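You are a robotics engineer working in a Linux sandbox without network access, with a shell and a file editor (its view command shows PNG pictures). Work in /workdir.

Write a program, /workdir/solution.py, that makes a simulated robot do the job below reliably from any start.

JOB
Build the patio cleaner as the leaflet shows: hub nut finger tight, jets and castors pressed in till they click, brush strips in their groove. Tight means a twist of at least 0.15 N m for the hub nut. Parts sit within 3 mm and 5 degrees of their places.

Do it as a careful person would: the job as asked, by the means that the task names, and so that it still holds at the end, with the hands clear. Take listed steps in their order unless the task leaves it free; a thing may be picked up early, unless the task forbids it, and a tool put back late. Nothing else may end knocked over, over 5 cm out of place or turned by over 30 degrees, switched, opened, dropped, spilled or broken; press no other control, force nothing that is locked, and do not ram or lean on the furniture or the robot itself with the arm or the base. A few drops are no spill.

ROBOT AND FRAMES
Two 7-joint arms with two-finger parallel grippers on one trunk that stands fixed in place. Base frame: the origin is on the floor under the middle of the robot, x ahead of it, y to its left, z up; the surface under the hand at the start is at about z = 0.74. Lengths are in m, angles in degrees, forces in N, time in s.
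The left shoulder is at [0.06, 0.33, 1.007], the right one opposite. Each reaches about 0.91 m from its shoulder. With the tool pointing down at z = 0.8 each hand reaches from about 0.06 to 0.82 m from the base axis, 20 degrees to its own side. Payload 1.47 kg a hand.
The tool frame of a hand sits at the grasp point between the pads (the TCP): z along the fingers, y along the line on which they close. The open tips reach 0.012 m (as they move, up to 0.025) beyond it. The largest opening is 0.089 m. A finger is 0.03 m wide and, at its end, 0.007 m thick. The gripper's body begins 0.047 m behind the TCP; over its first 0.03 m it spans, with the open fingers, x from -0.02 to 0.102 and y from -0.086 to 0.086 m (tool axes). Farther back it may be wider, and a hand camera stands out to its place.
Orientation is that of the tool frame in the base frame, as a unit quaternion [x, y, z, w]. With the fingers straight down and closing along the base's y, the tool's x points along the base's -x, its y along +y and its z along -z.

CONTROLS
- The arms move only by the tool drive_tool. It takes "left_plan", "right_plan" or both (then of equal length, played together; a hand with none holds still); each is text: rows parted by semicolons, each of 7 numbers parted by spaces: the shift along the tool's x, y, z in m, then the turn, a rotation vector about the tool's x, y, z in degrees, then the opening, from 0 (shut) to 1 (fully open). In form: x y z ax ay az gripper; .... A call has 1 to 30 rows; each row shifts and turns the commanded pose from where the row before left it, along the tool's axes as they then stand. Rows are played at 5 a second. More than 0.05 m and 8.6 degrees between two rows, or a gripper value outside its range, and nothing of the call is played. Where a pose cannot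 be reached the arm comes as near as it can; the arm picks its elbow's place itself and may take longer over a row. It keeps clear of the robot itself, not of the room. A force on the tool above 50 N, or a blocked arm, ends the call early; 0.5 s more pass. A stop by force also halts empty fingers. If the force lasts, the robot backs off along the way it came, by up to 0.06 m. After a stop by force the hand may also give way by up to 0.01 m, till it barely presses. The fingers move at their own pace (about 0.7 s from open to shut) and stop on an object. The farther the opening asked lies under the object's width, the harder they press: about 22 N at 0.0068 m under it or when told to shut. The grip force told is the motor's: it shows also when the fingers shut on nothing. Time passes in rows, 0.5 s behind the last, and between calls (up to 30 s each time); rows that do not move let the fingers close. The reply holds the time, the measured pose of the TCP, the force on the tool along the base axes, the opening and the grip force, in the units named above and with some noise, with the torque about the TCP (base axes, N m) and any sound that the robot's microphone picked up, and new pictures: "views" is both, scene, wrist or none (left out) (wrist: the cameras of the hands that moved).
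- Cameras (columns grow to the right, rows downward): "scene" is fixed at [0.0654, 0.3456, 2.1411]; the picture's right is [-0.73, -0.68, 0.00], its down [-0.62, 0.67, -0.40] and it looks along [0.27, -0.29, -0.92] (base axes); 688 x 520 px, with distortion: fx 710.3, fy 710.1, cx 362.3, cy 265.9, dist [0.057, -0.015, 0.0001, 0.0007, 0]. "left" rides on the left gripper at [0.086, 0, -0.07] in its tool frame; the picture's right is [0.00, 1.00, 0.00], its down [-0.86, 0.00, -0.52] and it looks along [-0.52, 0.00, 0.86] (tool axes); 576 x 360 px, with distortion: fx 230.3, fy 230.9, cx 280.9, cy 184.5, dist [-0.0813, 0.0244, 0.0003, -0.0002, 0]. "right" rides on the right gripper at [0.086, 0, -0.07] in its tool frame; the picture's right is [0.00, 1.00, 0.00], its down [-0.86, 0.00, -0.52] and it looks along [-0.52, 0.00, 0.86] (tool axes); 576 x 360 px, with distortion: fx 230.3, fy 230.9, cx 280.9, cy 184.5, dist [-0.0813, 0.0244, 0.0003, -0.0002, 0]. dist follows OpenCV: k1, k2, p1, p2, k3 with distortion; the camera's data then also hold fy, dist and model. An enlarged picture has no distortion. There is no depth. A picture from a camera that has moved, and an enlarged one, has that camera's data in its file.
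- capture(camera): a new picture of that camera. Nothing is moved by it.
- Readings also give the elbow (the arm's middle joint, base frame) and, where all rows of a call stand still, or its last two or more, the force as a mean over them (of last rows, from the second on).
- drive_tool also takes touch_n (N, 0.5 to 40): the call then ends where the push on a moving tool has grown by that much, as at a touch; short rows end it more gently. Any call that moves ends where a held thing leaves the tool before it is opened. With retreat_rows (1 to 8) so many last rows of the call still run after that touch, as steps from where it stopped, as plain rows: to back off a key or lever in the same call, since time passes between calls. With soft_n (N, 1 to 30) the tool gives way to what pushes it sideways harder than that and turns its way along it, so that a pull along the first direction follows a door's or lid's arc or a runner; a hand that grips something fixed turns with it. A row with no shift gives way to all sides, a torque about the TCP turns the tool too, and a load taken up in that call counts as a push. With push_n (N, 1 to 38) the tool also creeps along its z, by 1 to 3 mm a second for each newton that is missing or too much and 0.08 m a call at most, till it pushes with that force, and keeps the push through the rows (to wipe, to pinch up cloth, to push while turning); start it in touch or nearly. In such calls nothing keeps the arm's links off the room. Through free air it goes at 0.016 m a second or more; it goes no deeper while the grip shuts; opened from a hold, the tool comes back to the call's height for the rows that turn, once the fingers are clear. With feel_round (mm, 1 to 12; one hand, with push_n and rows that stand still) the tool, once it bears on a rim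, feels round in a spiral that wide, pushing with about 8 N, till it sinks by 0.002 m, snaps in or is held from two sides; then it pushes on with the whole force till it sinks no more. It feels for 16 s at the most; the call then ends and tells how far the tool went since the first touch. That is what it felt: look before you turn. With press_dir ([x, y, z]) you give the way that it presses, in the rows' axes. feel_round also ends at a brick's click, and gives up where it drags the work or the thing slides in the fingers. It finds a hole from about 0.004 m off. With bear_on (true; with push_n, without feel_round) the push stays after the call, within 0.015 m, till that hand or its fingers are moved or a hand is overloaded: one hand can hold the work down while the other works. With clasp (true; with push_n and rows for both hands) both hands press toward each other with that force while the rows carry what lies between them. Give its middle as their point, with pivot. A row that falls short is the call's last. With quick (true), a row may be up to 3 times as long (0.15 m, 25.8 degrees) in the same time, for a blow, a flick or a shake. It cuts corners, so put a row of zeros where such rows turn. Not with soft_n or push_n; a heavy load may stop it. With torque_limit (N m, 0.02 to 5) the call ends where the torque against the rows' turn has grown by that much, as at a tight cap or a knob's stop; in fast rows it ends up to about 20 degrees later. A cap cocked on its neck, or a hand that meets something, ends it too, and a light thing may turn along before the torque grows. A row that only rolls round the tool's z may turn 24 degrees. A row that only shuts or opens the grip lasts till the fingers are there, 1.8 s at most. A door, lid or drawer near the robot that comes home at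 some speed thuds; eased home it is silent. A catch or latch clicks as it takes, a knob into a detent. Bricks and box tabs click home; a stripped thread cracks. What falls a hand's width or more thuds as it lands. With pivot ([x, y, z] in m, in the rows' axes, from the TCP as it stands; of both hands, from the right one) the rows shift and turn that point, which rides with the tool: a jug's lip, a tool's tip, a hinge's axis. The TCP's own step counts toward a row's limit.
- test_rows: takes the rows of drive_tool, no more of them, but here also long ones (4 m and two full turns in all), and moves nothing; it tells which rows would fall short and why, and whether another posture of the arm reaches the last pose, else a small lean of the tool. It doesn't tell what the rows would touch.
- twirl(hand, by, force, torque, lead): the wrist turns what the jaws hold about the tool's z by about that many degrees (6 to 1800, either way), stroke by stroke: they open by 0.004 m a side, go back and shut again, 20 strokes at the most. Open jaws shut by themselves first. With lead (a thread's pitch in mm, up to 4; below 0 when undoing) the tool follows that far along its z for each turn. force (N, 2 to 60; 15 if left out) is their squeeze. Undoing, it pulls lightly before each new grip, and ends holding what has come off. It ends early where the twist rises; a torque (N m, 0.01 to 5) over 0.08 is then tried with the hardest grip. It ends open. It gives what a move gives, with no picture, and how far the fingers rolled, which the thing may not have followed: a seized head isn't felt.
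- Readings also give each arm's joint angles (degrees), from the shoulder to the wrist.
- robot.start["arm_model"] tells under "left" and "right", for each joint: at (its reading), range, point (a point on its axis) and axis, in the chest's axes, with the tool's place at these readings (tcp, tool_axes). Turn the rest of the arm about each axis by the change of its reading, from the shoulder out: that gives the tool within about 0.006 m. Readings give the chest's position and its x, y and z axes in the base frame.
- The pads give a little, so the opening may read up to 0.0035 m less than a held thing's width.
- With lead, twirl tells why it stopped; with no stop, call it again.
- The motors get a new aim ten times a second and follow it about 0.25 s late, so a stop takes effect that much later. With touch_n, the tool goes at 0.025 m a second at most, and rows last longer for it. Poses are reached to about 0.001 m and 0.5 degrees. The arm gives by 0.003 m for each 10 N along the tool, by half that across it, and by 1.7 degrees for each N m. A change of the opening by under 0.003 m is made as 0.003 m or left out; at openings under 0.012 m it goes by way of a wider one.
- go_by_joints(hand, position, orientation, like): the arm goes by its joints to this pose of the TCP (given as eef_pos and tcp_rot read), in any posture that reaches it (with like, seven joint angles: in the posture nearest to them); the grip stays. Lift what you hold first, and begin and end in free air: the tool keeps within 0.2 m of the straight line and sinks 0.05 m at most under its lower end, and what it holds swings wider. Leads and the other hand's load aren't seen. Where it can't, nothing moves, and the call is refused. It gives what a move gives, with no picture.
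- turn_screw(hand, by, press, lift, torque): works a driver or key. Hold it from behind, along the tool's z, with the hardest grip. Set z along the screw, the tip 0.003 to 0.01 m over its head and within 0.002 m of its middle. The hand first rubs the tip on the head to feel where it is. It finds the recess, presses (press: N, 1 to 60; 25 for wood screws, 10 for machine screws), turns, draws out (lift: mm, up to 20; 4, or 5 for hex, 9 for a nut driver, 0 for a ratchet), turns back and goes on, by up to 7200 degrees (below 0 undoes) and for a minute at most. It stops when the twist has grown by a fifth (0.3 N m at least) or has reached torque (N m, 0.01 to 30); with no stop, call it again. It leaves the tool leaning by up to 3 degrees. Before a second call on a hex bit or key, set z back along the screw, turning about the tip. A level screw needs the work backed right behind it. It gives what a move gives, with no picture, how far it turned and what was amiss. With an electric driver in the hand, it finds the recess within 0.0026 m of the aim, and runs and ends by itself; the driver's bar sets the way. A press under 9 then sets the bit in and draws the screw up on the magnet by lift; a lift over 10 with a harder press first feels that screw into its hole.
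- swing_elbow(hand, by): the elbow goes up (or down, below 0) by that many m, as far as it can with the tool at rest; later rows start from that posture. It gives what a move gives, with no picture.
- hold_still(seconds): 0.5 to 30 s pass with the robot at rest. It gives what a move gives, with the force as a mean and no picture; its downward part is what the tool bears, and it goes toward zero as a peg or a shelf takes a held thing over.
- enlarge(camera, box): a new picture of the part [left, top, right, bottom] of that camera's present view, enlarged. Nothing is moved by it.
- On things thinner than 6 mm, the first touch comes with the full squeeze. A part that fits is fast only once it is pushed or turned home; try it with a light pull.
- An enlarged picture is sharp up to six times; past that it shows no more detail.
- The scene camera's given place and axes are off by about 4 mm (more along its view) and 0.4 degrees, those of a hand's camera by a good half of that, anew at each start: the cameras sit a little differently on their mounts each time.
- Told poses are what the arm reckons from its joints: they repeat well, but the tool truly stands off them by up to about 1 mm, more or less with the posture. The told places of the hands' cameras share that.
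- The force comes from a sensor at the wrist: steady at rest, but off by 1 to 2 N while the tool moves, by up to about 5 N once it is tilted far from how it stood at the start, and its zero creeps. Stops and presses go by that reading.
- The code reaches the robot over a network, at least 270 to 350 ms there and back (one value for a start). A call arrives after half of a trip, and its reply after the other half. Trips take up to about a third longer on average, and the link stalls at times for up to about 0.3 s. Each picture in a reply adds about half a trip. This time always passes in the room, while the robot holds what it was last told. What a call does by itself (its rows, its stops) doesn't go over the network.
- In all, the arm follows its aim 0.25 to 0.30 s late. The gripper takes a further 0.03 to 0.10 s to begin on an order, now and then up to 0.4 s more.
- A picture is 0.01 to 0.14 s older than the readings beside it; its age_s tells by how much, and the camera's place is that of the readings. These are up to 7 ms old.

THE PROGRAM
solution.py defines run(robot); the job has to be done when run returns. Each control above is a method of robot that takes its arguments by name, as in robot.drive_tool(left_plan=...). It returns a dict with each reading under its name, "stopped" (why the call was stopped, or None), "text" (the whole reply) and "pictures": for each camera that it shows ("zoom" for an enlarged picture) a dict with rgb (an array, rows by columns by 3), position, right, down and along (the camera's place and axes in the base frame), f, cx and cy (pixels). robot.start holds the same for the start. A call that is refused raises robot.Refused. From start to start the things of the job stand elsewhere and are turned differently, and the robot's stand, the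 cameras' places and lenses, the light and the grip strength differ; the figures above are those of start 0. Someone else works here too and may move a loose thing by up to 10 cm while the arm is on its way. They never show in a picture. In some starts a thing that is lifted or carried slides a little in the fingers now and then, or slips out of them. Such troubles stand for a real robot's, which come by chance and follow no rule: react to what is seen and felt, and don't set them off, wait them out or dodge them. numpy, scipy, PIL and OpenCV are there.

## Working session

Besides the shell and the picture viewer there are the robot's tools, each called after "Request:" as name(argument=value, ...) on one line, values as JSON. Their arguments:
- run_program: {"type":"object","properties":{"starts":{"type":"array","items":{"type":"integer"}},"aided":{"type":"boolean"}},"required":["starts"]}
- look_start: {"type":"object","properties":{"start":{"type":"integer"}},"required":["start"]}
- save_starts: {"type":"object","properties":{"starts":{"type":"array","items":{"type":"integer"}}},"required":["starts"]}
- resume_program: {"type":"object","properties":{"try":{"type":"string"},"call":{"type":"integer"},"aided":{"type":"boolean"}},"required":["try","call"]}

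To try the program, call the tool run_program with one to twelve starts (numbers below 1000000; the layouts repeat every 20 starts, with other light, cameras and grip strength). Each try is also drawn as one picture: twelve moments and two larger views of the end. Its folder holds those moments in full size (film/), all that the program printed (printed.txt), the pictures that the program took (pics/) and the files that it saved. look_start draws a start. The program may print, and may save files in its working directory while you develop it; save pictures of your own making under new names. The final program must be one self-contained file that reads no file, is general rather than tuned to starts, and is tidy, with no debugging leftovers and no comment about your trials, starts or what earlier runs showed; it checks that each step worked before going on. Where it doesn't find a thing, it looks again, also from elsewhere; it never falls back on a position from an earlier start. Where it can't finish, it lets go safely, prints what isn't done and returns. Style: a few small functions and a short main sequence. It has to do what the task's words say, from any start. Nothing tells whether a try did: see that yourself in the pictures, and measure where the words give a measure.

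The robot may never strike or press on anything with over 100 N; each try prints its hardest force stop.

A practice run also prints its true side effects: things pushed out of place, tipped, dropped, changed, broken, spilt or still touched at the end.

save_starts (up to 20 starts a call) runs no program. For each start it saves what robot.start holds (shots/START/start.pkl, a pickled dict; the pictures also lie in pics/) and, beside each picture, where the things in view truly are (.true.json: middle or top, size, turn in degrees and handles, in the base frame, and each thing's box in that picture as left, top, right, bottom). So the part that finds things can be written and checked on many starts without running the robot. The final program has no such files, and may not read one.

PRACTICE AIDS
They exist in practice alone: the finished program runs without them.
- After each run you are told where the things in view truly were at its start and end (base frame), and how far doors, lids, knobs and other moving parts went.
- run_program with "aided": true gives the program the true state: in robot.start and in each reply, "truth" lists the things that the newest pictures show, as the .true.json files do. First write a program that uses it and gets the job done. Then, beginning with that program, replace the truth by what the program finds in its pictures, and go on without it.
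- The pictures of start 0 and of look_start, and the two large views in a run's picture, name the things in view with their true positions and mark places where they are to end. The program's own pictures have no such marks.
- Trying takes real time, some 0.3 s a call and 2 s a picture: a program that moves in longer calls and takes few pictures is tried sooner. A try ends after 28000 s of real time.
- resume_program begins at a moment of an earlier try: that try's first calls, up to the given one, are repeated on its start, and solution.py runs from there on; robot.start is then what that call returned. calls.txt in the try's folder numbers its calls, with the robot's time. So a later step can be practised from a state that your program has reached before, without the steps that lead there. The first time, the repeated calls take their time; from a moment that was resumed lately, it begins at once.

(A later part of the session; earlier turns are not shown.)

```bash
cd /workdir && python3 dev/sum.py 035
```

```text
60: bea | sle | bar | nut | jet relay. | jet | cas relay. | cas | cas NOPLAN@1020 SHOVE@1043 relay short@1073 LOST@1073 relay short@1119 LOST@1119 NOPLAN@1148 SHOVE@1169 relay. | cas | str | str | str | str thud@1657 short@1657 LOST@1657. ['END 1747s']
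61: bea | sle | bar | nut | jet relay. | jet relay. | cas | cas | cas relay. | cas | str | str | str | str ['END 1586s']
62: bea relay. | sle | bar | nut | jet | jet relay pickfail@714 relay pickfail@757 relay pickfail@801 relay pickfail@842 relay. | cas relay. | cas f. | cas | cas relay. | str | str | str | str ['END 1755s']
64: bea | sle | bar | nut | jet NOPLAN@675 SHOVE@691 relay. | jet relay. | cas | cas | cas relay. | cas relay follow_deckF@1460. | str | str | str | str ['END 1794s']
65: bea | sle | bar | nut | jet relay. | jet relay. | cas relay. | cas | cas relay. | cas | str | str | str | str ['END 1628s']
66: bea | sle | bar | nut | jet relay. | jet relay. | cas | cas relay. | cas relay. | cas relay. | str | str | str | str ['END 1757s']
67: bea | sle | bar | nut | jet | jet relay. | cas | cas | cas | cas relay. | str | str lower_stripF@1358. | str | str ['END 1524s']
68: bea relay. | sle | bar short@344 LOST@344 relay. | nut | jet relay pickfail@761 relay relay. | jet!FAIL NOPLAN@960 SHOVE@974 short@1006 LOST@1006 NOPLAN@1096 SHOVE@1100 NOPLAN@1120 SHOVE@1125 NOPLAN@1144 SHOVE@1150 NOPLAN@1171 SHOVE@1175 NOPLAN@1195 SHOVE@1200 NOPLAN@1221 SHOVE@1226 NOPLAN@1246 SHOVE@1251 NOPLAN@1271 SHOVE@1276 NOPLAN@1296 SHOVE@1302 NOPLAN@1322 SHOVE@1327 NOPLAN@1348 SHOVE@1353 NOPLAN@1373 SHOVE@1378 NOPLAN@1399 SHOVE@1404 ['END 1429s']
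69: bea pickfail@167. | sle short@275 LOST@275 relay. | bar | nut | jet relay. | jet NOPLAN@845 SHOVE@860 relay relay short@990 LOST@990 relay. | cas | cas | cas | cas follow_deckF@1516 follow_deckF@1529 f lower_inF@1554 follow_deckF@1563 follow_deckF@1568 follow_deckF@1574 follow_deckF@1579 follow_deckF@1586 follow_deckF@1596 press_homeF@1617 follow_deckF@1634 follow_deckF@1642 follow_deckF@1647 follow_deckF@1653 follow_deckF@1668 follow_deckF@1675 follow_deckF@1680 follow_deckF@1686 follow_deckF@1700 follow_deckF@1708 follow_deckF@1713 follow_deckF@1719. none@1759 none@1783 follow_deckF@1815 follow_deckF@1820 follow_deckF@1826 SWING@1826. | str | str lower_stripF@2065 lower_stripF@2078. | str | str ['END 2241s']
70: bea | sle | bar | nut | jet relay pickfail@636. | jet relay pickfail@776 relay relay. | cas | cas relay. | cas relay. | cas | str.. | str | str | str ['END 1748s']
78: bea | sle | bar | nut | jet relay. | jet NOPLAN@748 SHOVE@764 relay relay. | cas | cas | cas relay. | cas | str | str | str | str ['END 1695s']
79: bea | sle | bar | nut | jet relay. | jet relay. | cas | cas relay. | cas | cas | str | str | str | str ['END 1562s']
```

```bash
cd /workdir && cat src/g_job.py
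```

```text
def choose_way(hands, world, part, attempt):
    """The easiest way to take a part to a seat, or else to a place from which it can be taken there."""
    room, seats, daring = Room(world), release_poses(world, part.kind), 40 if attempt % 3 == 2 else 20
    ways = [way for hand in hands if world.is_due(part.kind)
            for way in transfers(hand, room, part, pinches(part)[0], daring, seats)]
    if all(way.cost > 12 for way in ways):
        places, costs = lay_downs(hands, world, part, 480)
        ways += [way._replace(to_seat=False) for hand in hands for rank, pinch in enumerate(pinches(part))
                 for way in transfers(hand, room, part, pinch, daring, places, costs + 4 + 2 * attempt + 3 * rank)]
    for way in sorted(ways, key=lambda way: way.cost + way.hand.is_parked()):
        take_turn(way.hand, world)
        if way.hand.can_reach(raised(way.start, 90), way.start, raised(way.start, 90), raised(way.end, 60), way.end):
            return way


def hardship(hand, world, poses):
    """How hard poses are for a hand that has to open a little in them; at a pinch it may graze things."""
    room, skin = Room(world), release_skin(hand.width)
    clear, grazing = room.burden(hand, poses, skin), room.burden(hand, poses, skin, -1.7)
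    return np.min([clear, grazing + 15, hand.effort(poses) + 500], 0)


def fingertips_on(hand, world, point, slants):
    """The easiest pose of the tool with its fingertips on a point."""
    outward = shift(*point) @ turn('z', azimuth(point - hand.shoulder))
    poses = np.array([outward @ turn('y', -slant) @ downward(roll) @ shift(0, 0, -fingertips(hand.width))
                      for slant in slants for roll in range(-90, 91, 30)])
    return poses[hardship(hand, world, poses).argmin()]


# ---------------------------------------------------------------- looking around

def park(hand, world):
    if not hand.is_parked():
        travel(hand, world, hand.rest)
        hand.unwind(hand.rest)


def take_turn(hand, world):
    """Parks the other hand; on a hand's first turn, its camera is calibrated on the deck."""
    park(hand.other, world)
    if hand.grey is None:
        bearing, deck = azimuth(world.deck[:3, 3] - hand.shoulder), around(world.deck[:3, 3] + 40 * UP, 100, 100)
        pictures = [one_view(hand, world, deck, apply(turn('z', bearing + roll), (out, 0, 250)), [bearing + roll])
                    for roll, out in ((-100, 80), (0, -30), (100, 80))]
        hand.mount, hand.grey, world.deck = calibrate(pictures, world.deck)
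        if hand.other.grey is None:
            world.lay_out(world.deck)


def find_workplace(hand):
    """Finds the deck and the leaflet, from one place after another; None if they don't show."""
    for x, y in ((520, 0), (480, 80), (560, -80)):
        target = np.array([x, y, BOARD])
        hand.unwind(view_pose(target, np.array([-40, 60, 450]), -20))
        deck, clear = find_deck(hand.picture(around(target, 170, 240)))
        if clear > 0.3:
            world = World(deck)
            take_turn(hand, world)
            beyond = around(deck[:3, 3] + (240, 0, 70), 110, 290, 60)
            picture = one_view(hand, world, beyond, np.array([-270, 60 + y, 340]), [-10])
            world.leaflet, clear = find_leaflet(picture, world.deck)
            if clear > 0.35:
                return world


def take_turn_at(hands, world, place):
    """Gives the turn to the hand that is nearer to a place, with its fingers out of its camera's way."""
    hand = min(hands, key=lambda hand: length(place - hand.shoulder) + 60 * hand.is_parked())
    take_turn(hand, world)
    hand.grip(FULL_OPENING)
    return hand


def scan(hands, world, places, sideways=0):
    """Looks for the missing kinds of parts on a patch of the table round each place."""
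    for place in places:
        offset = (world.deck[:3, 3] - place) * (0.25, 0.1, 0) + (0, sideways, 330)
        picture = one_view(take_turn_at(hands, world, place), world, around(place, 110, 185), offset, [0])
        world.add(find_parts([picture], world, [kind for kind in STANCES if world.lacks(kind)]))


def survey(hands, world):
    """Looks over the whole table, each time from other places; what is seen now counts for more than before."""
    world.phantoms = []
    world.doubt(world.loose)
    patches = [(x, y, 0) for y, way in ((300, 1), (0, -1), (-300, 1)) for x in (-120, 50, 220)[::way]]
    scan(hands, world, apply(world.board, patches), next(world.vantages))


def search_round(hands, world, place):
    world.doubt([part for part in world.loose if length(part.place - place) < 150])
    scan(hands, world, [np.array([place[0] + step, place[1], BOARD]) for step in (60, -60)])


def room_of(points, margin):
    return np.vstack([points[::7] + corner for corner in around(0, margin, margin)])


def inspect(hand, world, part):
    """The part as two close views show it; None if it isn't there."""
    pictures, = two_views(hand, world, room_of(part.cloud, 12))
    found = [refine(pictures, world, part.kind, part.pose), *find_parts(pictures, world, [part.kind])]
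    return max((other for other in found if other.quality > 0.38 and length(other.middle - part.middle) < 25),
               key=lambda other: other.quality, default=None)


def deck_room(world):
    return apply(world.deck, np.vstack([DECK.cloud[::40], around(58 * UP, 6, 6)]))


def overlooks_deck(pose):
    return apply(pose, MOUNT[:3, 3])[2] > BOARD + 110


def follow_deck(world, pictures, widely=True):
    """Brings the poses of the deck and of the bar on it up to date; tells whether the deck was about where expected."""
    shape = world.deck_shape()
    guess, _ = fit(pictures, shape, world.deck, (3, 3, 1, 0.1, 0.1, 1), span=12 if widely else 4)
    pose, clear = spin_fit(pictures, shape, guess, range(-45, 45, 3) if widely else [0])
    if clear < 0.3:
        return False
    world.deck = shift(*pose[:2, 3], np.clip(pose[2, 3], BOARD - 1.5, BOARD + 1.5)) @ turn('z', azimuth(pose[:3, 0]))
    for bar in world.bar_poses():
        pose, _ = spin_fit(pictures, SHAPES['bar'], bar, range(-90, 90, 3) if widely else [0])
        world.turn_bar(azimuth(pose[:3, 0]) - azimuth(bar[:3, 0]))
    return True


def refind_deck(hand, world):
    for height in (260, 330, 420):
        picture = one_view(hand, world, around(world.deck[:3, 3], height / 2, height / 2), np.array([-30, 0, height]))
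        if follow_deck(world, [picture]):
            break
        pose, clear = find_deck(picture, azimuth(world.deck[:3, 0]))
        if clear > 0.3:
            world.deck = pose


def look_at_seat(hand, world, part):
    """A part that was put on a seat, as it shows there now."""
    before = inverse(world.deck) @ part.pose
    hand.grip(FULL_OPENING)
    for _ in range(3):
        seat = world.seat_of(Part(part.kind, world.deck @ before))
        clouds = np.vstack([apply(pose, part.shape.cloud) for pose in (seat, world.deck @ before)])
        close, wide = two_views(hand, world, room_of(clouds, 14), deck_room(world))
        if not follow_deck(world, wide):
            refind_deck(hand, world)
        elif length((world.seat_of(Part(part.kind, world.deck @ before)) - seat)[:3, 3]) < 12:
            break
    seat = world.seat_of(Part(part.kind, world.deck @ before))
    guesses = [seat @ turn('z', yaw) for yaw in (range(-30, 31, 3) if part.kind == 'bar' else (0,))]
    guesses += [raised(seat, 4), world.deck @ before]
    return Part(part.kind, *best_of(judge(close, part.shape, guess, (2, 3), span=2) for guess in guesses))


def measure_held(hand):
    """Brings the pose of the held part up to date, as it may have slid in the fingers; gives how clear it is."""
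    part, pivot = hand.held, (fingertips(hand.width) - 6) * UP
    pictures = [hand.picture(apply(hand.aim, room_of(part.cloud, 6))).from_tool()]
    if part.kind == 'strip':
        guesses = [about(pivot, turn('z', yaw)) @ part.pose for yaw in np.arange(-4.5, 5, 1.5)]
        part.pose, clear = best_of(judge(pictures, part.shape, guess, (1, 0.3, 1, 0.5, 0.5, 1.5)) for guess in guesses)
    else:
        doubt, pitches = (2 if part.kind in ('bar', *LYING) else 0.3, 0.3, 2, 1.5, 4, 2), np.arange(-15, 16, 5)
        fits = [fit(pictures, part.shape, about(pivot, turn('y', pitch)) @ part.pose, doubt, 3 * (part.kind != 'bar'))
                for pitch in pitches]
        part.pose, clear = best_of((pose, clear - abs(pitch) / 300) for (pose, clear), pitch in zip(fits, pitches))
        if doubt[0] > 1:
            part.pose, clear = fit(pictures, part.shape, part.pose, doubt, reaches=(0.8, 0.5, 0.4))
    return clear


# ---------------------------------------------------------------- handling

def let_go(hand, back=0):
    """Opens the fingers a little and draws them out, sideways off a strip's end; gives the part as it was held."""
    aside = hand.held.middle[0] * (hand.width > 20)
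    part, hand.held = Part(hand.held.kind, hand.aim @ hand.held.pose), None
    hand.grip(hand.width + 8)
    clear = hand.aim @ (shift(-45 * np.sign(aside), 0, 0) if abs(aside) > 30 else shift(0, 0, -back))
    hand.move(clear, raised(clear, 15), stride=6)
    hand.move(raised(hand.aim, 40))
    return part


def pick(hand, world, part, way):
    """Takes a part, unless a last look shows that it no longer lies where it was seen."""
    back = shift(0, 0, -28)
    hand.grip(way.width + 14)
    if not travel(hand, world, raised(way.start @ back, 17)):
        return
    picture = hand.picture(room_of(part.cloud, 6))
    pose, clear = fit([picture], part.shape, part.pose, (1, 1, 0.4, 0.5, 0.5, 2), span=2)
    if clear < 0.35 and not Room(world).hides(part.middle, picture.eye[None] - part.middle):
        return
    pose = part.pose if clear < 0.35 else pose
    goal = pose @ inverse(part.pose) @ way.start
    hand.grip(way.opening)
    hand.move(goal @ back)
    if hand.move(goal, stride=4, touch_n=4) or (inverse(hand.aim) @ goal)[2, 3] < 2:
        hand.grip(0)
    if hand.holds(way.width):
        hand.held = Part(part.kind, inverse(hand.aim) @ pose)
        hand.move(raised(hand.aim, 12), stride=6)
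    else:
        hand.setbacks.append(goal)
        hand.grip(way.opening)
        hand.move(hand.aim @ back, raised(hand.aim @ back, 22), stride=10)


def shove(hand, world, part):
    """Pushes a part that can't be gripped where it is; gives it as it should then lie."""
    paths, costs = shoves(hand, world, part)
    start, _, end = paths[costs.argmin()]
    hand.grip(0)
    if costs.min() == np.inf or not travel(hand, world, raised(start, 35)):
        return Part(part.kind, part.pose, 0.1)
    if hand.move(start, stride=4, touch_n=3):
        hand.move(end, stride=4, touch_n=6)
    pushed = (hand.aim - start)[:3, 3] * (0.9, 0.9, 0)
    hand.move(raised(hand.aim, 40))
    hand.setbacks.append(start)
    return Part(part.kind, shift(*pushed) @ part.pose)


def swing_bar(hands, world, angle):
    """Turns the built-in bar between the open fingers, to uncover what may lie under it."""
    hand, opening = take_turn_at(hands, world, world.deck[:3, 3]), 22
    paths = np.array([[bar @ turn('z', step) @ shift(arm, 0, 5 + fingertips(opening)) @ downward(yaw)
                       for step in np.linspace(0, angle, 20)]
                      for bar in world.bar_poses() for arm in (50, -50) for yaw in (0, 180)])
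    path = paths[hand.effort(paths).max(1).argmin()]
    hand.grip(opening)
    if travel(hand, world, raised(path[0], 30)) and hand.move(path[0], stride=4, touch_n=3):
        hand.move(*path, touch_n=6)
        world.turn_bar(wrap(heading(hand.aim) - heading(path[0])))
    hand.move(raised(hand.aim, 40))
    hand.grip(FULL_OPENING)
    refind_deck(hand, world)


def hand_over(giver, world):
    """Passes a strip that is held by an end to the other hand, which takes its wall; gives the hand that has it."""
    taker, strip, back = giver.other, giver.held, shift(0, 0, -60)
    width, frames = pinches(strip)[0]
    grips = sorted(strip.pose @ frames @ turn('x', 180) @ shift(0, 0, 8 - fingertips(width)),
                   key=lambda grip: -abs(grip[0, 3]))
    facing = [shift(x, 0, 930) @ turn('z', -giver.sign * yaw) @ turn('y', -50) @ downward(roll)
              for x in (370, 410, 450) for yaw in (60, 75, 90) for roll in (90, -90)]
    pose, grip = min(itertools.product(facing, grips[:2]), key=lambda p: giver.effort(p[0]) + taker.effort(p[0] @ p[1]))
    taker.grip(width + 24)
    if travel(giver, world, pose) and travel(taker, world, pose @ grip @ back):
        taker.move(pose @ grip, stride=5, touch_n=4)
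        taker.grip(0)
        if taker.holds(width):
            giver.held, taker.held = None, Part('strip', inverse(taker.aim) @ pose @ strip.pose)
            giver, taker = taker, giver
        taker.grip(taker.width + 24)
        taker.move(taker.aim @ back, stride=10)
    park(taker, world)
    return giver


def lay_down(hand, world, picked):
    """Lays the held part where it is handy for a new grip; gives it as it should then lie, or None if it is lost."""
    targets, extra = lay_downs((hand, hand.other), world, picked, 4000)
    ends = targets @ inverse(hand.held.pose)
    end = ends[np.argmin(extra + hardship(hand, world, ends))]
    descent = 30 + 12 * (picked.kind == 'strip') if travel(hand, world, raised(end, 30)) else 300
    if hand.held:
        hand.move(raised(hand.aim, -descent), stride=2, touch_n=3)
    if hand.held:
        part = let_go(hand, 25)
        return Part(part.kind, world.rested(part))


def line_up(hand, world, again):
    """Brings the held part over a free seat; gives the tool's pose for letting it go, or None."""
    kind, measured = hand.held.kind, False
    rise = ENTRY[kind][0] - ENTRY[kind][1] + 15
    for step in range(6):
        ends = release_poses(world, kind) @ inverse(hand.held.pose)
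        changes = np.array([length(difference(hand.aim, raised(end, rise))) for end in ends])
        costs = hardship(hand, world, ends) + measured * np.minimum(changes, 30) / 5
        best = costs.argmin()
        if costs[best] >= 50:
            return None
        if measured and changes[best] < 10:
            return ends[best]
        measured = travel(hand, world, raised(ends[best], rise))
        if not hand.holds(GRIPPED[kind][1]):
            return None
        measure_held(hand)
        sure = follow_deck(world, [hand.picture(deck_room(world))], False) if overlooks_deck(hand.aim) else not again
        if not sure and step == 0:
            refind_deck(hand, world)
            measured = False
        if not hand.held:
            return None


def touch_down(hand, end, height, past, stride, force):
    """Comes down on a pose from a height, and a little past it if nothing is felt; gives how far over it that ends."""
    hand.drive(hand.route([raised(end, height)]) + [raised(end, height)])
    hand.move(raised(end, -past), stride=stride, touch_n=force)
    return hand.aim[2, 3] - end[2, 3]


def lower_in(hand, end):
    """Lowers the held part onto its seat, pushing and then feeling round if it catches; tells whether it went in."""
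    depth = ENTRY[hand.held.kind][0] - ENTRY[hand.held.kind][1]
    if touch_down(hand, end, depth + 4, 0, 2, 6) < 2:
        return True
    if hand.held:
        hand.push(8, min(1 + (hand.aim - end)[2, 3] / 6, 6))
    if hand.held and hand.aim[2, 3] > end[2, 3] + 0.6:
        hand.push(8, 1, feel_round=3)
    return hand.aim[2, 3] < end[2, 3] + max(0.6, depth - 8)


def lower_strip(hand, end, again):
    """Lowers the held strip into the groove; tells whether it went in.

    The hand's camera can't tell how far a strip has slid down in the fingers; a touch above the rim does.
    """
    depth = ENTRY['strip'][0]
    height = touch_down(hand, end, depth + 4, 2, 2, 6)
    if height > depth + 1.5 and hand.held:
        hand.held.pose = inverse(hand.aim) @ raised(hand.aim @ hand.held.pose, depth - height)
        return False
    if height > 2 and hand.held:
        hand.push(8, 1 + height / 6)
    if hand.aim[2, 3] > end[2, 3] + 2 and hand.held and again:
        hand.push(8, 1, feel_round=3)
    return hand.aim[2, 3] < end[2, 3] + (depth - 2 if again else 2)


def tap_in(hand, end):
    """Taps the held nut on the spindle's top, off and then round its middle; tells whether it sank onto the tip."""
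    spots = [(0, 4.5), (0, 0), (1.6, 0), (-1.6, 0), (0.8, 1.4), (-0.8, -1.4), (-0.8, 1.4), (0.8, -1.4), (3, 0), (-3, 0)]
    top = -np.inf
    for spot in spots:
        aside = shift(*apply(downward(heading(end)), (*spot, 0)))
        height = touch_down(hand, aside @ end, 6, 4, 1, 3)
        if not hand.held or height < top - 1.3:
            return True
        top = max(top, height)
        hand.move(raised(hand.aim, 3))
    return False


def has_tipped(hand):
    """Whether the held part has given way in the fingers, as it does where its stem misses the hole."""
    before = hand.held.pose
    return measure_held(hand) < 0.4 or length(difference(before, hand.held.pose)) > 10


def put_in(hand, world):
    """Puts the held part on a seat; gives it as it was let go there, or None."""
    kind = hand.held.kind
    for again in (False, True, True):
        end = line_up(hand, world, again) if hand.held else None
        if end is None:
            return None
        went_in = (tap_in(hand, end) if kind == 'nut' else
                   lower_strip(hand, end, again) if kind == 'strip' else lower_in(hand, end))
        if went_in and hand.held and not (kind in LYING and has_tipped(hand)):
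            return let_go(hand)
        hand.move(raised(hand.aim, 15), stride=5)


def screw_down(hand, world, nut):
    """Runs the nut down the spindle; tells whether it came tight, twice over."""
    width, tight = GRIPPED['nut'][1], 0
    hand.grip(width + 10)
    pose = fingertips_on(hand, world, nut.place + 4.5 * UP, (0,))
    if not travel(hand, world, raised(pose, 25)):
        return False
    hand.move(pose, stride=4, touch_n=4)
    hand.grip(0)
    for _ in range(6 * hand.holds(width)):
        running = hand.call('twirl', by=720, force=15, torque=0.2, lead=1.5)
        tight = tight + 1 if 'torque asked for' in str(hand.reply['stopped']) else 0
        if tight == 2 or not (running or tight):
            break
    hand.grip(width + 14)
    hand.move(raised(hand.aim, 50))
    return tight == 2


def press_home(hand, world, part):
    """Presses with the shut fingertips on top of a part, harder and harder; tells whether it clicked."""
    hand.grip(0)
    hand.clicked = False
    top = np.r_[part.place[:2], world.seat_of(part)[2, 3] + part.shape.cloud[:, 2].max()]
    pose = fingertips_on(hand, world, top, (0, 10, 20))
    if not travel(hand, world, raised(pose, 15)):
        return False
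    hand.move(pose, stride=3, touch_n=3)
    for force in (14, 19, 24, 30, 36):
        if not hand.clicked and hand.aim[2, 3] > pose[2, 3] - 9:
            hand.push(force, 1.4)
    hand.move(raised(hand.aim, 30))
    return hand.clicked


def is_seated(world, part, height=2.2, tilt=4.5):
    """Whether a part is on a free seat, no more than this much too high and tilted."""
    offset = part.place - world.seat_of(part)[:3, 3]
    return (part.quality > 0.35 and length(offset[:2]) < 4 and -3 < offset[2] < height
            and angle_between(part.pose[:3, 2], UP) < (2 if part.kind == 'strip' else tilt))


def secure(hand, world, part):
    """Makes a part fast on its seat, checks it and notes it as built in; gives it as it then shows, or None."""
    tight = part.kind == 'nut' and screw_down(hand, world, part)
    clicked = part.kind in LYING and press_home(hand, world, part)
    seen = look_at_seat(hand, world, part)
    if (tight and is_seated(world, seen, 4, 10)) if part.kind == 'nut' else (clicked or is_seated(world, seen)):
        pose = seen.pose if part.kind == 'bar' else world.seat_of(seen)
        world.built.append(Part(part.kind, inverse(world.deck) @ pose))
    return seen if seen.quality > 0.35 else None


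# ---------------------------------------------------------------- the job

def fetch(hand, world, part, way):
    """Picks a part up and takes it to a seat or to a handier place; gives it as it then lies, if that is known."""
    if way.to_seat and not overlooks_deck(raised(way.end, 15)):
        refind_deck(hand, world)
    pick(hand, world, part, way)
    if not hand.held:
        world.doubt([part])
        return part
    if way.to_seat and (seated := put_in(hand, world)):
        return secure(hand, world, seated)
    world.snags.append(part.middle)
    if is_cradled(part) and hand.held:
        hand = hand_over(hand, world)
        part = Part(part.kind, hand.aim @ hand.held.pose) if hand.held else part
    return hand.held and lay_down(hand, world, part)


def handle(hands, world, sighted, attempt):
    """Takes the next step toward building in a part."""
    hand, lacking = take_turn_at(hands, world, sighted.place), world.lacks(sighted.kind)
    part = inspect(hand, world, sighted)
    world.loose.remove(sighted)
    if part is None:
        if sighted.quality < 1:
            world.phantoms.append(sighted)
        return search_round(hands, world, sighted.place)
    slack = (12 if attempt % 3 else 6, 10) if part.kind in ('nut', *LYING) else ()
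    if world.is_due(part.kind) and is_seated(world, part, *slack):
        part = secure(hand, world, part)
    elif way := choose_way(hands, world, part, attempt):
        hand, part = way.hand, fetch(way.hand, world, part, way)
    elif attempt % 4 < 3 and (angle := world.swing_from(part)):
        swing_bar(hands, world, angle)
    else:
        part = shove(hand, world, part)
    if world.lacks(sighted.kind) == lacking:
        world.add([part] if part else [])
        if not part or part.quality < 0.4:
            search_round(hands, world, part.place if part else hand.aim[:3, 3])


def install(hands, world, kind):
    """Builds in one more part of a kind, after a setback clearing its neighbours away; tells whether that worked."""
    lacking = world.lacks(kind)
    for attempt in range(16):
        known = [part for part in world.loose if part.kind == kind]
        if known:
            handle(hands, world, attempt % 2 and world.crowding(known[0]) or known[0], attempt)
        else:
            if attempt % 2 and world.bar_poses():
                swing_bar(hands, world, 60)
            survey(hands, world)
        if world.lacks(kind) < lacking:
            return True
    return False


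def run(robot):
    left, right = hands = Hand(robot, 'left'), Hand(robot, 'right')
    left.other, right.other = right, left
    right.unwind(right.rest)
    world = find_workplace(left)
    if world is None:
        return print('Not done: anything, as the deck and the leaflet were not found.')
    if not all(install(hands, world, kind) for kind in COUNTS for _ in range(COUNTS[kind])):
        print('Not done:', ', '.join(f'{world.lacks(kind)} x {kind}' for kind in COUNTS if world.lacks(kind)))
    for hand in hands:
        park(hand, world)
```

```bash
cd /workdir && cat src/f_plan.py
```

```text
# ---------------------------------------------------------------- room for the hand

def hull(low, high, pitch):
    return np.vstack([block(low, high, pitch), -block(np.negative(high), np.negative(low), pitch)])


def gripper_skin(opening, width):
    """Points on the gripper, and on the room that its fingers sweep as they shut to a width."""
    tip, inner, outer = fingertips(width), width / 2, opening / 2
    knuckle = hull((-26, 4, -80), (26, 88, tip - 42), 12)
    knuckle[:, 1] *= np.interp(knuckle[:, 2], (-52, tip - 42), (62 + 0.28 * opening, outer + 33)) / 88
    half = np.vstack([hull((-15, inner, tip - 15), (15, outer + 7, tip), 4),
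                      hull((-15, inner, tip - 42), (15, outer + 13, tip - 15), 9), knuckle,
                      hull((-58, 6, -150), (44, 51, -72), 18), hull((38, 5, -112), (118, 24, -52), 12),
                      hull((-72, 14, -330), (72, 72, -145), 36)])
    half = np.unique(half.round(2), axis=0)
    return np.vstack([half, half * (1, -1, 1)])


def release_skin(width):
    """The room that the gripper needs to let go of a part, less a little where the pads lie on it."""
    return gripper_skin(width + 8, width + 4)


def loaded_skin(hand):
    skin = gripper_skin(hand.width, hand.width)
    return np.vstack([skin, hand.held.cloud[::5]]) if hand.held else skin


class Room:
    """The heights of everything on the table, grown sideways by several margins."""
    COSTS = {1: np.inf, 2: 5, 4: 1.5, 8: 0.5}

    def __init__(self, world):
        points, heights = world.obstacles(), world.floor.copy()
        np.maximum.at(heights.ravel(), self.cells(points), points[:, 2].astype(np.float32))
        heights = cv2.morphologyEx(heights, cv2.MORPH_CLOSE, np.ones((5, 5)))
        discs = [cv2.getStructuringElement(cv2.MORPH_ELLIPSE, (2 * margin + 1,) * 2) for margin in self.COSTS]
        self.heights = [cv2.dilate(heights, disc).ravel() for disc in discs]

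    @staticmethod
    def cells(points):
        x, y = np.rint(points[..., 0]).clip(0, 1099), np.rint(points[..., 1] + 800).clip(0, 1599)
        return (1600 * x + y).astype(int)

    def tightness(self, poses, skin, lift=1.3):
        """A cost for each pose that grows as the skin nears things sideways; infinite where it meets them."""
        points = np.einsum('nij,mj->nmi', poses[:, :3, :3], skin, optimize=True) + poses[:, None, :3, 3]
        cells, lowest = self.cells(points), points[..., 2] - lift
        return np.sum([np.where((heights[cells] > lowest).any(1), cost, 0)
                       for heights, cost in zip(self.heights, self.COSTS.values())], 0)

    def burden(self, hand, poses, skin, lift=1.3):
        """The effort and the tightness of poses together."""
        costs = hand.effort(poses).ravel()
        for chunk in np.array_split(np.flatnonzero(costs < np.inf), 1 + len(costs) // 300):
            costs[chunk] += self.tightness(poses.reshape(-1, 4, 4)[chunk], skin, lift)
        return costs.reshape(poses.shape[:-2])

    def gaps(self, height):
        """For each cell, how far it is from anything higher than this."""
        return ndimage.distance_transform_edt(self.heights[0].reshape(1100, 1600) < height).ravel()

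    def hides(self, target, offsets):
        """Whether something stands in the line of sight from these offsets to the target."""
        rays = target + unit(offsets)[:, None] * np.arange(30, 150, 4)[:, None]
        return (self.heights[-1][self.cells(rays)] > rays[..., 2]).any(1)


def way_to(hand, room, goal):
    """A route up, across and down to a pose, no higher than it has to be."""
    skin = loaded_skin(hand)
    for height in range(860, 1100, 20):
        corners = [raised(pose, max(height - pose[2, 3], 0)) for pose in (hand.aim, goal)]
        across = hand.route(corners, 20)[len(hand.route(corners[:1], 20)) - 1:]
        if not room.tightness(np.array(across), skin, 12).any():
            break
    return hand.route([*corners, goal]) + [goal] * 2


def travel(hand, world, goal):
    """Goes to a pose, once more from a fresh posture if the arm gets tangled; tells whether it got there."""
    room, held = Room(world), hand.held
    for again in (False, True):
        arrived = hand.drive(way_to(hand, room, goal))
        if arrived and (again or np.abs(hand.angles - hand.posture(goal)[0])[4:].max() < 90):
            if hand.reply[hand.side + '_elbow'][2] < 1.15:
                hand.send('swing_elbow', hand=hand.side, by=0.3)
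            hand.catch_up()
            return True
        if hand.held is not held:
            return False
        hand.untangle()
    hand.setbacks.append(goal)
    return False


def view_pose(target, offset, yaw):
    """The tool's pose that has its camera at an offset from the target, and the target clear of the fingers."""
    sight = apply(downward(yaw) @ turn('y', -18), UP)
    return shift(*target + offset) @ rotation(swing(sight, -offset)) @ downward(yaw) @ shift(*-MOUNT[:3, 3])


def go_to_view(hand, world, target, offset, yaws, dislike=lambda offsets: 0):
    """Takes the camera to an offset from the target, or as near to that as the arm and the room allow."""
    detours = np.mgrid[-240:241:60, -240:241:60, :1].reshape(3, -1).T
    offsets = offset + np.repeat(detours[length(detours) < 260], len(yaws), 0)
    poses = np.array([view_pose(target, eye, yaw) for eye, yaw in zip(offsets, itertools.cycle(yaws))])
    costs = (length(offsets - offset) / 15 + np.abs(wrap(heading(poses) - heading(hand.aim))) / 90
             + Room(world).burden(hand, poses, loaded_skin(hand), 25) + dislike(offsets))
    if costs.min() < np.inf:
        travel(hand, world, poses[costs.argmin()])


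def middle_of(points):
    return (points.min(0) + points.max(0)) / 2


def one_view(hand, world, points, offset, yaws=range(-135, 136, 45)):
    go_to_view(hand, world, middle_of(points), offset, yaws)
    return hand.picture(points)


def two_views(hand, world, *subjects):
    """For each subject (some points), two close pictures from well apart, with a free sight of the first."""
    target, room, views = middle_of(subjects[0]), Room(world), []

    def dislike(offsets):
        return 15 * (room.hides(target, offsets) + sum(length(target + offsets - view[0].eye) < 110 for view in views))

    for side in np.array([75, -75]) * (1 if hand.aim[1, 3] > target[1] else -1):
        go_to_view(hand, world, target, np.array([0, side, 200]), range(-135, 136, 45), dislike)
        views.append([hand.picture(points) for points in subjects])
    return list(zip(*views))


# ---------------------------------------------------------------- ways to hold and to place a part

# For each kind: the height and width at which it is gripped; how far over its seat it meets the deck, and is let go.
GRIPPED = {'bearing': (5, 32), 'sleeve': (5, 22.2), 'bar': (7, 29.2), 'nut': (6, 28.2),
           'jet': (7, 17.8), 'castor': (11, 25.6), 'strip': (21, 7.6)}
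ENTRY = {'bearing': (48, 5), 'sleeve': (38, 2), 'bar': (28, 2), 'nut': (11, 8.8),
         'jet': (10.3, 4.5), 'castor': (14.5, 4), 'strip': (7.3, 0)}
# Where the pads can lie on a part: how far off their middle, how far past it with their tips, and the risk of that.
PADS = np.array([(side, depth, (side / 8) ** 2 + (8 - depth) / 4 + 6 * (depth < 3) + 20 * (abs(side) > 10))
                 for side in (0, -5, 5, -10, 10, -14, 14) for depth in (8, 5.5, 3, 1)])
Way = collections.namedtuple('Way', 'cost hand start end width opening to_seat', defaults=[True])


def release_poses(world, kind):
    spins = range(0, 360, {'strip': 360, 'bar': 180}.get(kind, 15))
    poses = [world.deck @ seat @ turn('z', spin) for seat in world.free_seats(kind) for spin in spins]
    return raised(np.reshape(poses, (-1, 4, 4)), ENTRY[kind][1])


def pinches(part):
    """Kinds of grip, the best first: the width, and frames in the part whose y axis the fingers close along."""
    height, width = GRIPPED[part.kind]
    up, (bottom, top) = part.pose[2, :3], np.percentile(part.shape.cloud[:, 2], (0, 100))
    spots = [along_arc(angle) for angle in ((0, -10, 10, -20, 20, -33, 33) if part.kind == 'strip' else (0,))]
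    endwise = top - bottom, [spot @ shift(0, 0, (top + bottom) / 2) @ turn('x', roll)
                             for spot in spots[:1] + spots[5:] for roll in (90, -90)]
    if part.kind in LONG:
        across = [spot @ shift(0, 0, height) @ turn('z', yaw) for spot in spots[:5] for yaw in (0, 180)]
        return [(width, across), endwise]
    spins = [turn('z', azimuth(up) + yaw) for yaw in range(0, 360, 15)]
    stem = [(9.5, [shift(0, 0, bottom + 4) @ spin for spin in spins])] if part.kind in LYING else []
    return [(width, [shift(0, 0, height) @ spin for spin in spins]), endwise, *stem]


def grasp_poses(part, width, frames):
    """Tool poses that pinch the part at these frames, and a cost for each that grows with the risk of a slip."""
    steepest = 30 if part.kind in LONG or part.pose[2, 2] > 0.95 else 70
    tip, cloud, poses, costs = fingertips(width), part.cloud[::4], [], []
    offsets = np.array([shift(side, 0, depth - tip) for side, depth, _ in PADS])
    askew = np.abs([(part.pose @ pinch)[2, 1] for pinch in frames])
    for pinch, slope in zip(frames, askew):
        _, across, _, middle = (part.pose @ pinch)[:3].T
        along = unit(across * across[2] - UP)
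        for slant in range(-steepest, steepest + 1, 10) if slope < min(askew.min() + 0.3, 0.75) else ():
            centred = frame(np.c_[np.cross(across, along), across, along], middle) @ turn('y', slant)
            x, y, z = apply(inverse(centred), cloud).T
            fouled = (np.abs(y) > width / 2 + 3) & (np.abs(x - PADS[:, :1]) < 17) & (z < PADS[:, 1:2] + 2)
            poses.extend(centred @ offsets)
            costs.extend(np.where(fouled.any(1), np.inf, abs(pinch[0, 3]) / 20 + 4 * slope + PADS[:, 2]))
    return np.reshape(poses, (-1, 4, 4)), np.array(costs)


def grasps(hand, room, part, pinch, daring):
    """The poses for a kind of grip that a hand has room for, the best first, with their openings and costs."""
    (width, _), (poses, risks), plays = pinch, grasp_poses(part, *pinch), np.array([10, 6.5, 3.5])
    poses, risks = poses[risks < daring], risks[risks < daring]
    costs = np.array([risks + (10 - play) / 2 + room.burden(hand, poses, gripper_skin(width + play, width))
                      for play in plays])
    best = np.argsort(costs.min(0))[:np.isfinite(costs).any(0).sum()]
    return poses[best], width + plays[costs.argmin(0)[best]], costs.min(0)[best]


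def transfers(hand, room, part, pinch, daring, targets, surcharges=0):
    """A few easy ways for a hand to take a part to one of the target poses with a kind of grip."""
    starts, openings, costs = (values[:120000 // len(targets)] for values in grasps(hand, room, part, pinch, daring))
    ends = (targets[None] @ (inverse(part.pose) @ starts)[:, None]).reshape(-1, 4, 4)
    totals = (costs[:, None] + hand.effort(ends).reshape(-1, len(targets)) + surcharges).ravel()
    skin, ways = release_skin(pinch[0]), []
    totals[room.tightness(ends, skin[ConvexHull(skin).vertices]) == np.inf] = np.inf
    order = np.argsort(totals)[:min(8000, np.isfinite(totals).sum())]
    for chunk in np.array_split(order, 1 + len(order) // 400):
        if len(ways) < 6:
            totals[chunk] += room.tightness(ends[chunk], skin)
            ways += [Way(totals[i], hand, starts[i // len(targets)], ends[i], pinch[0], openings[i // len(targets)])
                     for i in chunk[np.argsort(totals[chunk])][:60:10] if totals[i] < np.inf]
    return ways


def pushers():
    """Poses of the shut fingers that reach below the origin, just behind it, and a cost for each."""
    skin, poses, costs = gripper_skin(0, 0), [], []
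    for roll, slant, depth, aside in itertools.product(range(0, 360, 90), (0, -25, 25), (4, 7, 10), (0, -8, 8)):
        tool = turn('x', slant) @ downward(roll)
        x, y, z = apply(tool, skin).T
        low = z < z.min() + depth
        poses.append(shift(-4 - x[low].max(), aside - y[low].mean(), -depth - z.min()) @ tool)
        costs.append((12 + 2 * abs(aside)) / np.ptp(y[low]) * 4 - depth / 2)
    return np.array(poses), np.array(costs)


def shoves(hand, world, part):
    """Paths for the shut fingers that push a part into the open, and a cost for each."""
    room, (poses, risks), paths, costs = Room(world), pushers(), [], []
    gaps = room.gaps(part.cloud[:, 2].min() + 4)
    for yaw, far in itertools.product(range(0, 360, 15), (30, 60)):
        ahead = shift(*part.middle) @ turn('z', yaw)
        x, y, z = apply(inverse(ahead), part.cloud).T
        behind, top = x[np.abs(y) < 17].min(), z[np.abs(y) < 17].max()
        passed = gaps[room.cells(part.cloud + np.linspace(0, far, 7)[:, None, None] * ahead[:3, 0])]
        astray = ~world.is_open(apply(ahead, [(far + 30, 0, 0)]))
        paths.extend(np.stack([ahead @ shift(behind + step, 0, top) @ poses for step in (0, far / 2, far + 4)], 1))
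        costs.extend(risks + 200 * np.mean(passed == 0) - min(passed[-1].min(), 25) / 2 + far / 30 + 50 * astray)
    return paths, costs + room.burden(hand, np.array(paths), gripper_skin(0, 0)).mean(1)


def onward_costs(hands, world, kind, poses):
    """How hard it would be to take a part to a seat from each of these poses, which differ in place and yaw."""
    part, room, seats = Part(kind, poses[0]), Room(world), release_poses(world, kind)
    width, frames = pinches(part)[0]
    starts, risks = grasp_poses(part, width, frames)
    costs, skin = np.full(len(poses), 30.0), gripper_skin(width + 10, width)
    risks += room.tightness(starts, skin)
    best = np.arange(0, len(risks), len(PADS)) + risks.reshape(-1, len(PADS)).argmin(1)
    best = best[np.argsort(risks[best])[:30]]
    grips = inverse(part.pose) @ starts[best]
    for hand in hands:
        finishes = room.burden(hand, seats[None] @ grips[:, None], release_skin(width)).min(1, initial=np.inf)
        for grip, finish in zip(grips, risks[best] + finishes):
            if finish < 20:
                costs = np.minimum(costs, finish + room.burden(hand, poses @ grip, skin))
    return costs


def free_spots(world, part):
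    """Level places on the table with room for a part, and a cost for each."""
    spots = apply(world.board, np.mgrid[-150:111:37, -450:451:45, :1].reshape(3, -1).T)
    radius = length(part.cloud - part.middle).max()
    gaps = cKDTree(world.obstacles()[:, :2]).query(spots[:, :2])[0] - radius
    level = np.ptp([world.ground(spots + corner) for corner in around(0, radius + 5, radius + 5)], axis=0) == 0
    costs = (np.maximum(50 - gaps, 0) / 10 + length(spots - (part.middle + world.deck[:3, 3]) / 2) / 150
             + 20 * ~level + 99 * (gaps < 8) + 6 * sum(length(spots - snag) < 70 for snag in world.snags))
    spots[:, 2] = world.ground(spots)
    best = np.argsort(costs)[:45]
    return spots[best], costs[best]


def is_cradled(part):
    """Whether a part is a strip that lies on its back, to which it would roll back from any slant."""
    return part.kind == 'strip' and part.pose[2, 1] < -0.7


def lay_downs(hands, world, part, count):
    """Poses from which a part, once let go, comes to lie handily for a new grip, and a cost for each.

    It may be let go at a slant, to fall the rest of the way. An upturned part gets onto its side first.
    """
    def tilted(angle, drop=0):
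        pose = turn('x', angle) @ turn('z', 90 - upside)
        cloud = apply(pose, part.shape.cloud)
        return shift(*-cloud.mean(0)[:2], 0.5 + drop - cloud[:, 2].min()) @ pose

    tilt, home = angle_between(part.pose[:3, 2], UP), LYING.get(part.kind, 0)
    goal, upside, slants = home, azimuth(part.pose[2, :3]), () if is_cradled(part) else (22, 29)
    if tilt > home + 135:
        goal, upside, slants = (90, -90, (43,)) if part.kind == 'strip' else (90, upside, (10,))
    releases = [(tilted(goal), 0), (tilted(tilt), abs(tilt - home) / 4)]
    releases += [(tilted(goal + np.copysign(slant, tilt - goal), drop), slant / 10 + drop / 2)
                 for slant in slants for drop in (0, 5, 10) if slant < abs(tilt - goal)]
    spots, costs = free_spots(world, part)
    places = np.array([shift(*spot) @ turn('z', yaw) for spot in spots for yaw in range(0, 360, 30)])
    costs = np.repeat(costs, 12) + onward_costs(hands, world, part.kind, places @ tilted(home, -1.2))
    best = np.argsort(costs)[:count // len(releases)]
    return (np.vstack([places[best] @ pose for pose, _ in releases]),
            np.concatenate([costs[best] + cost for _, cost in releases]))
```

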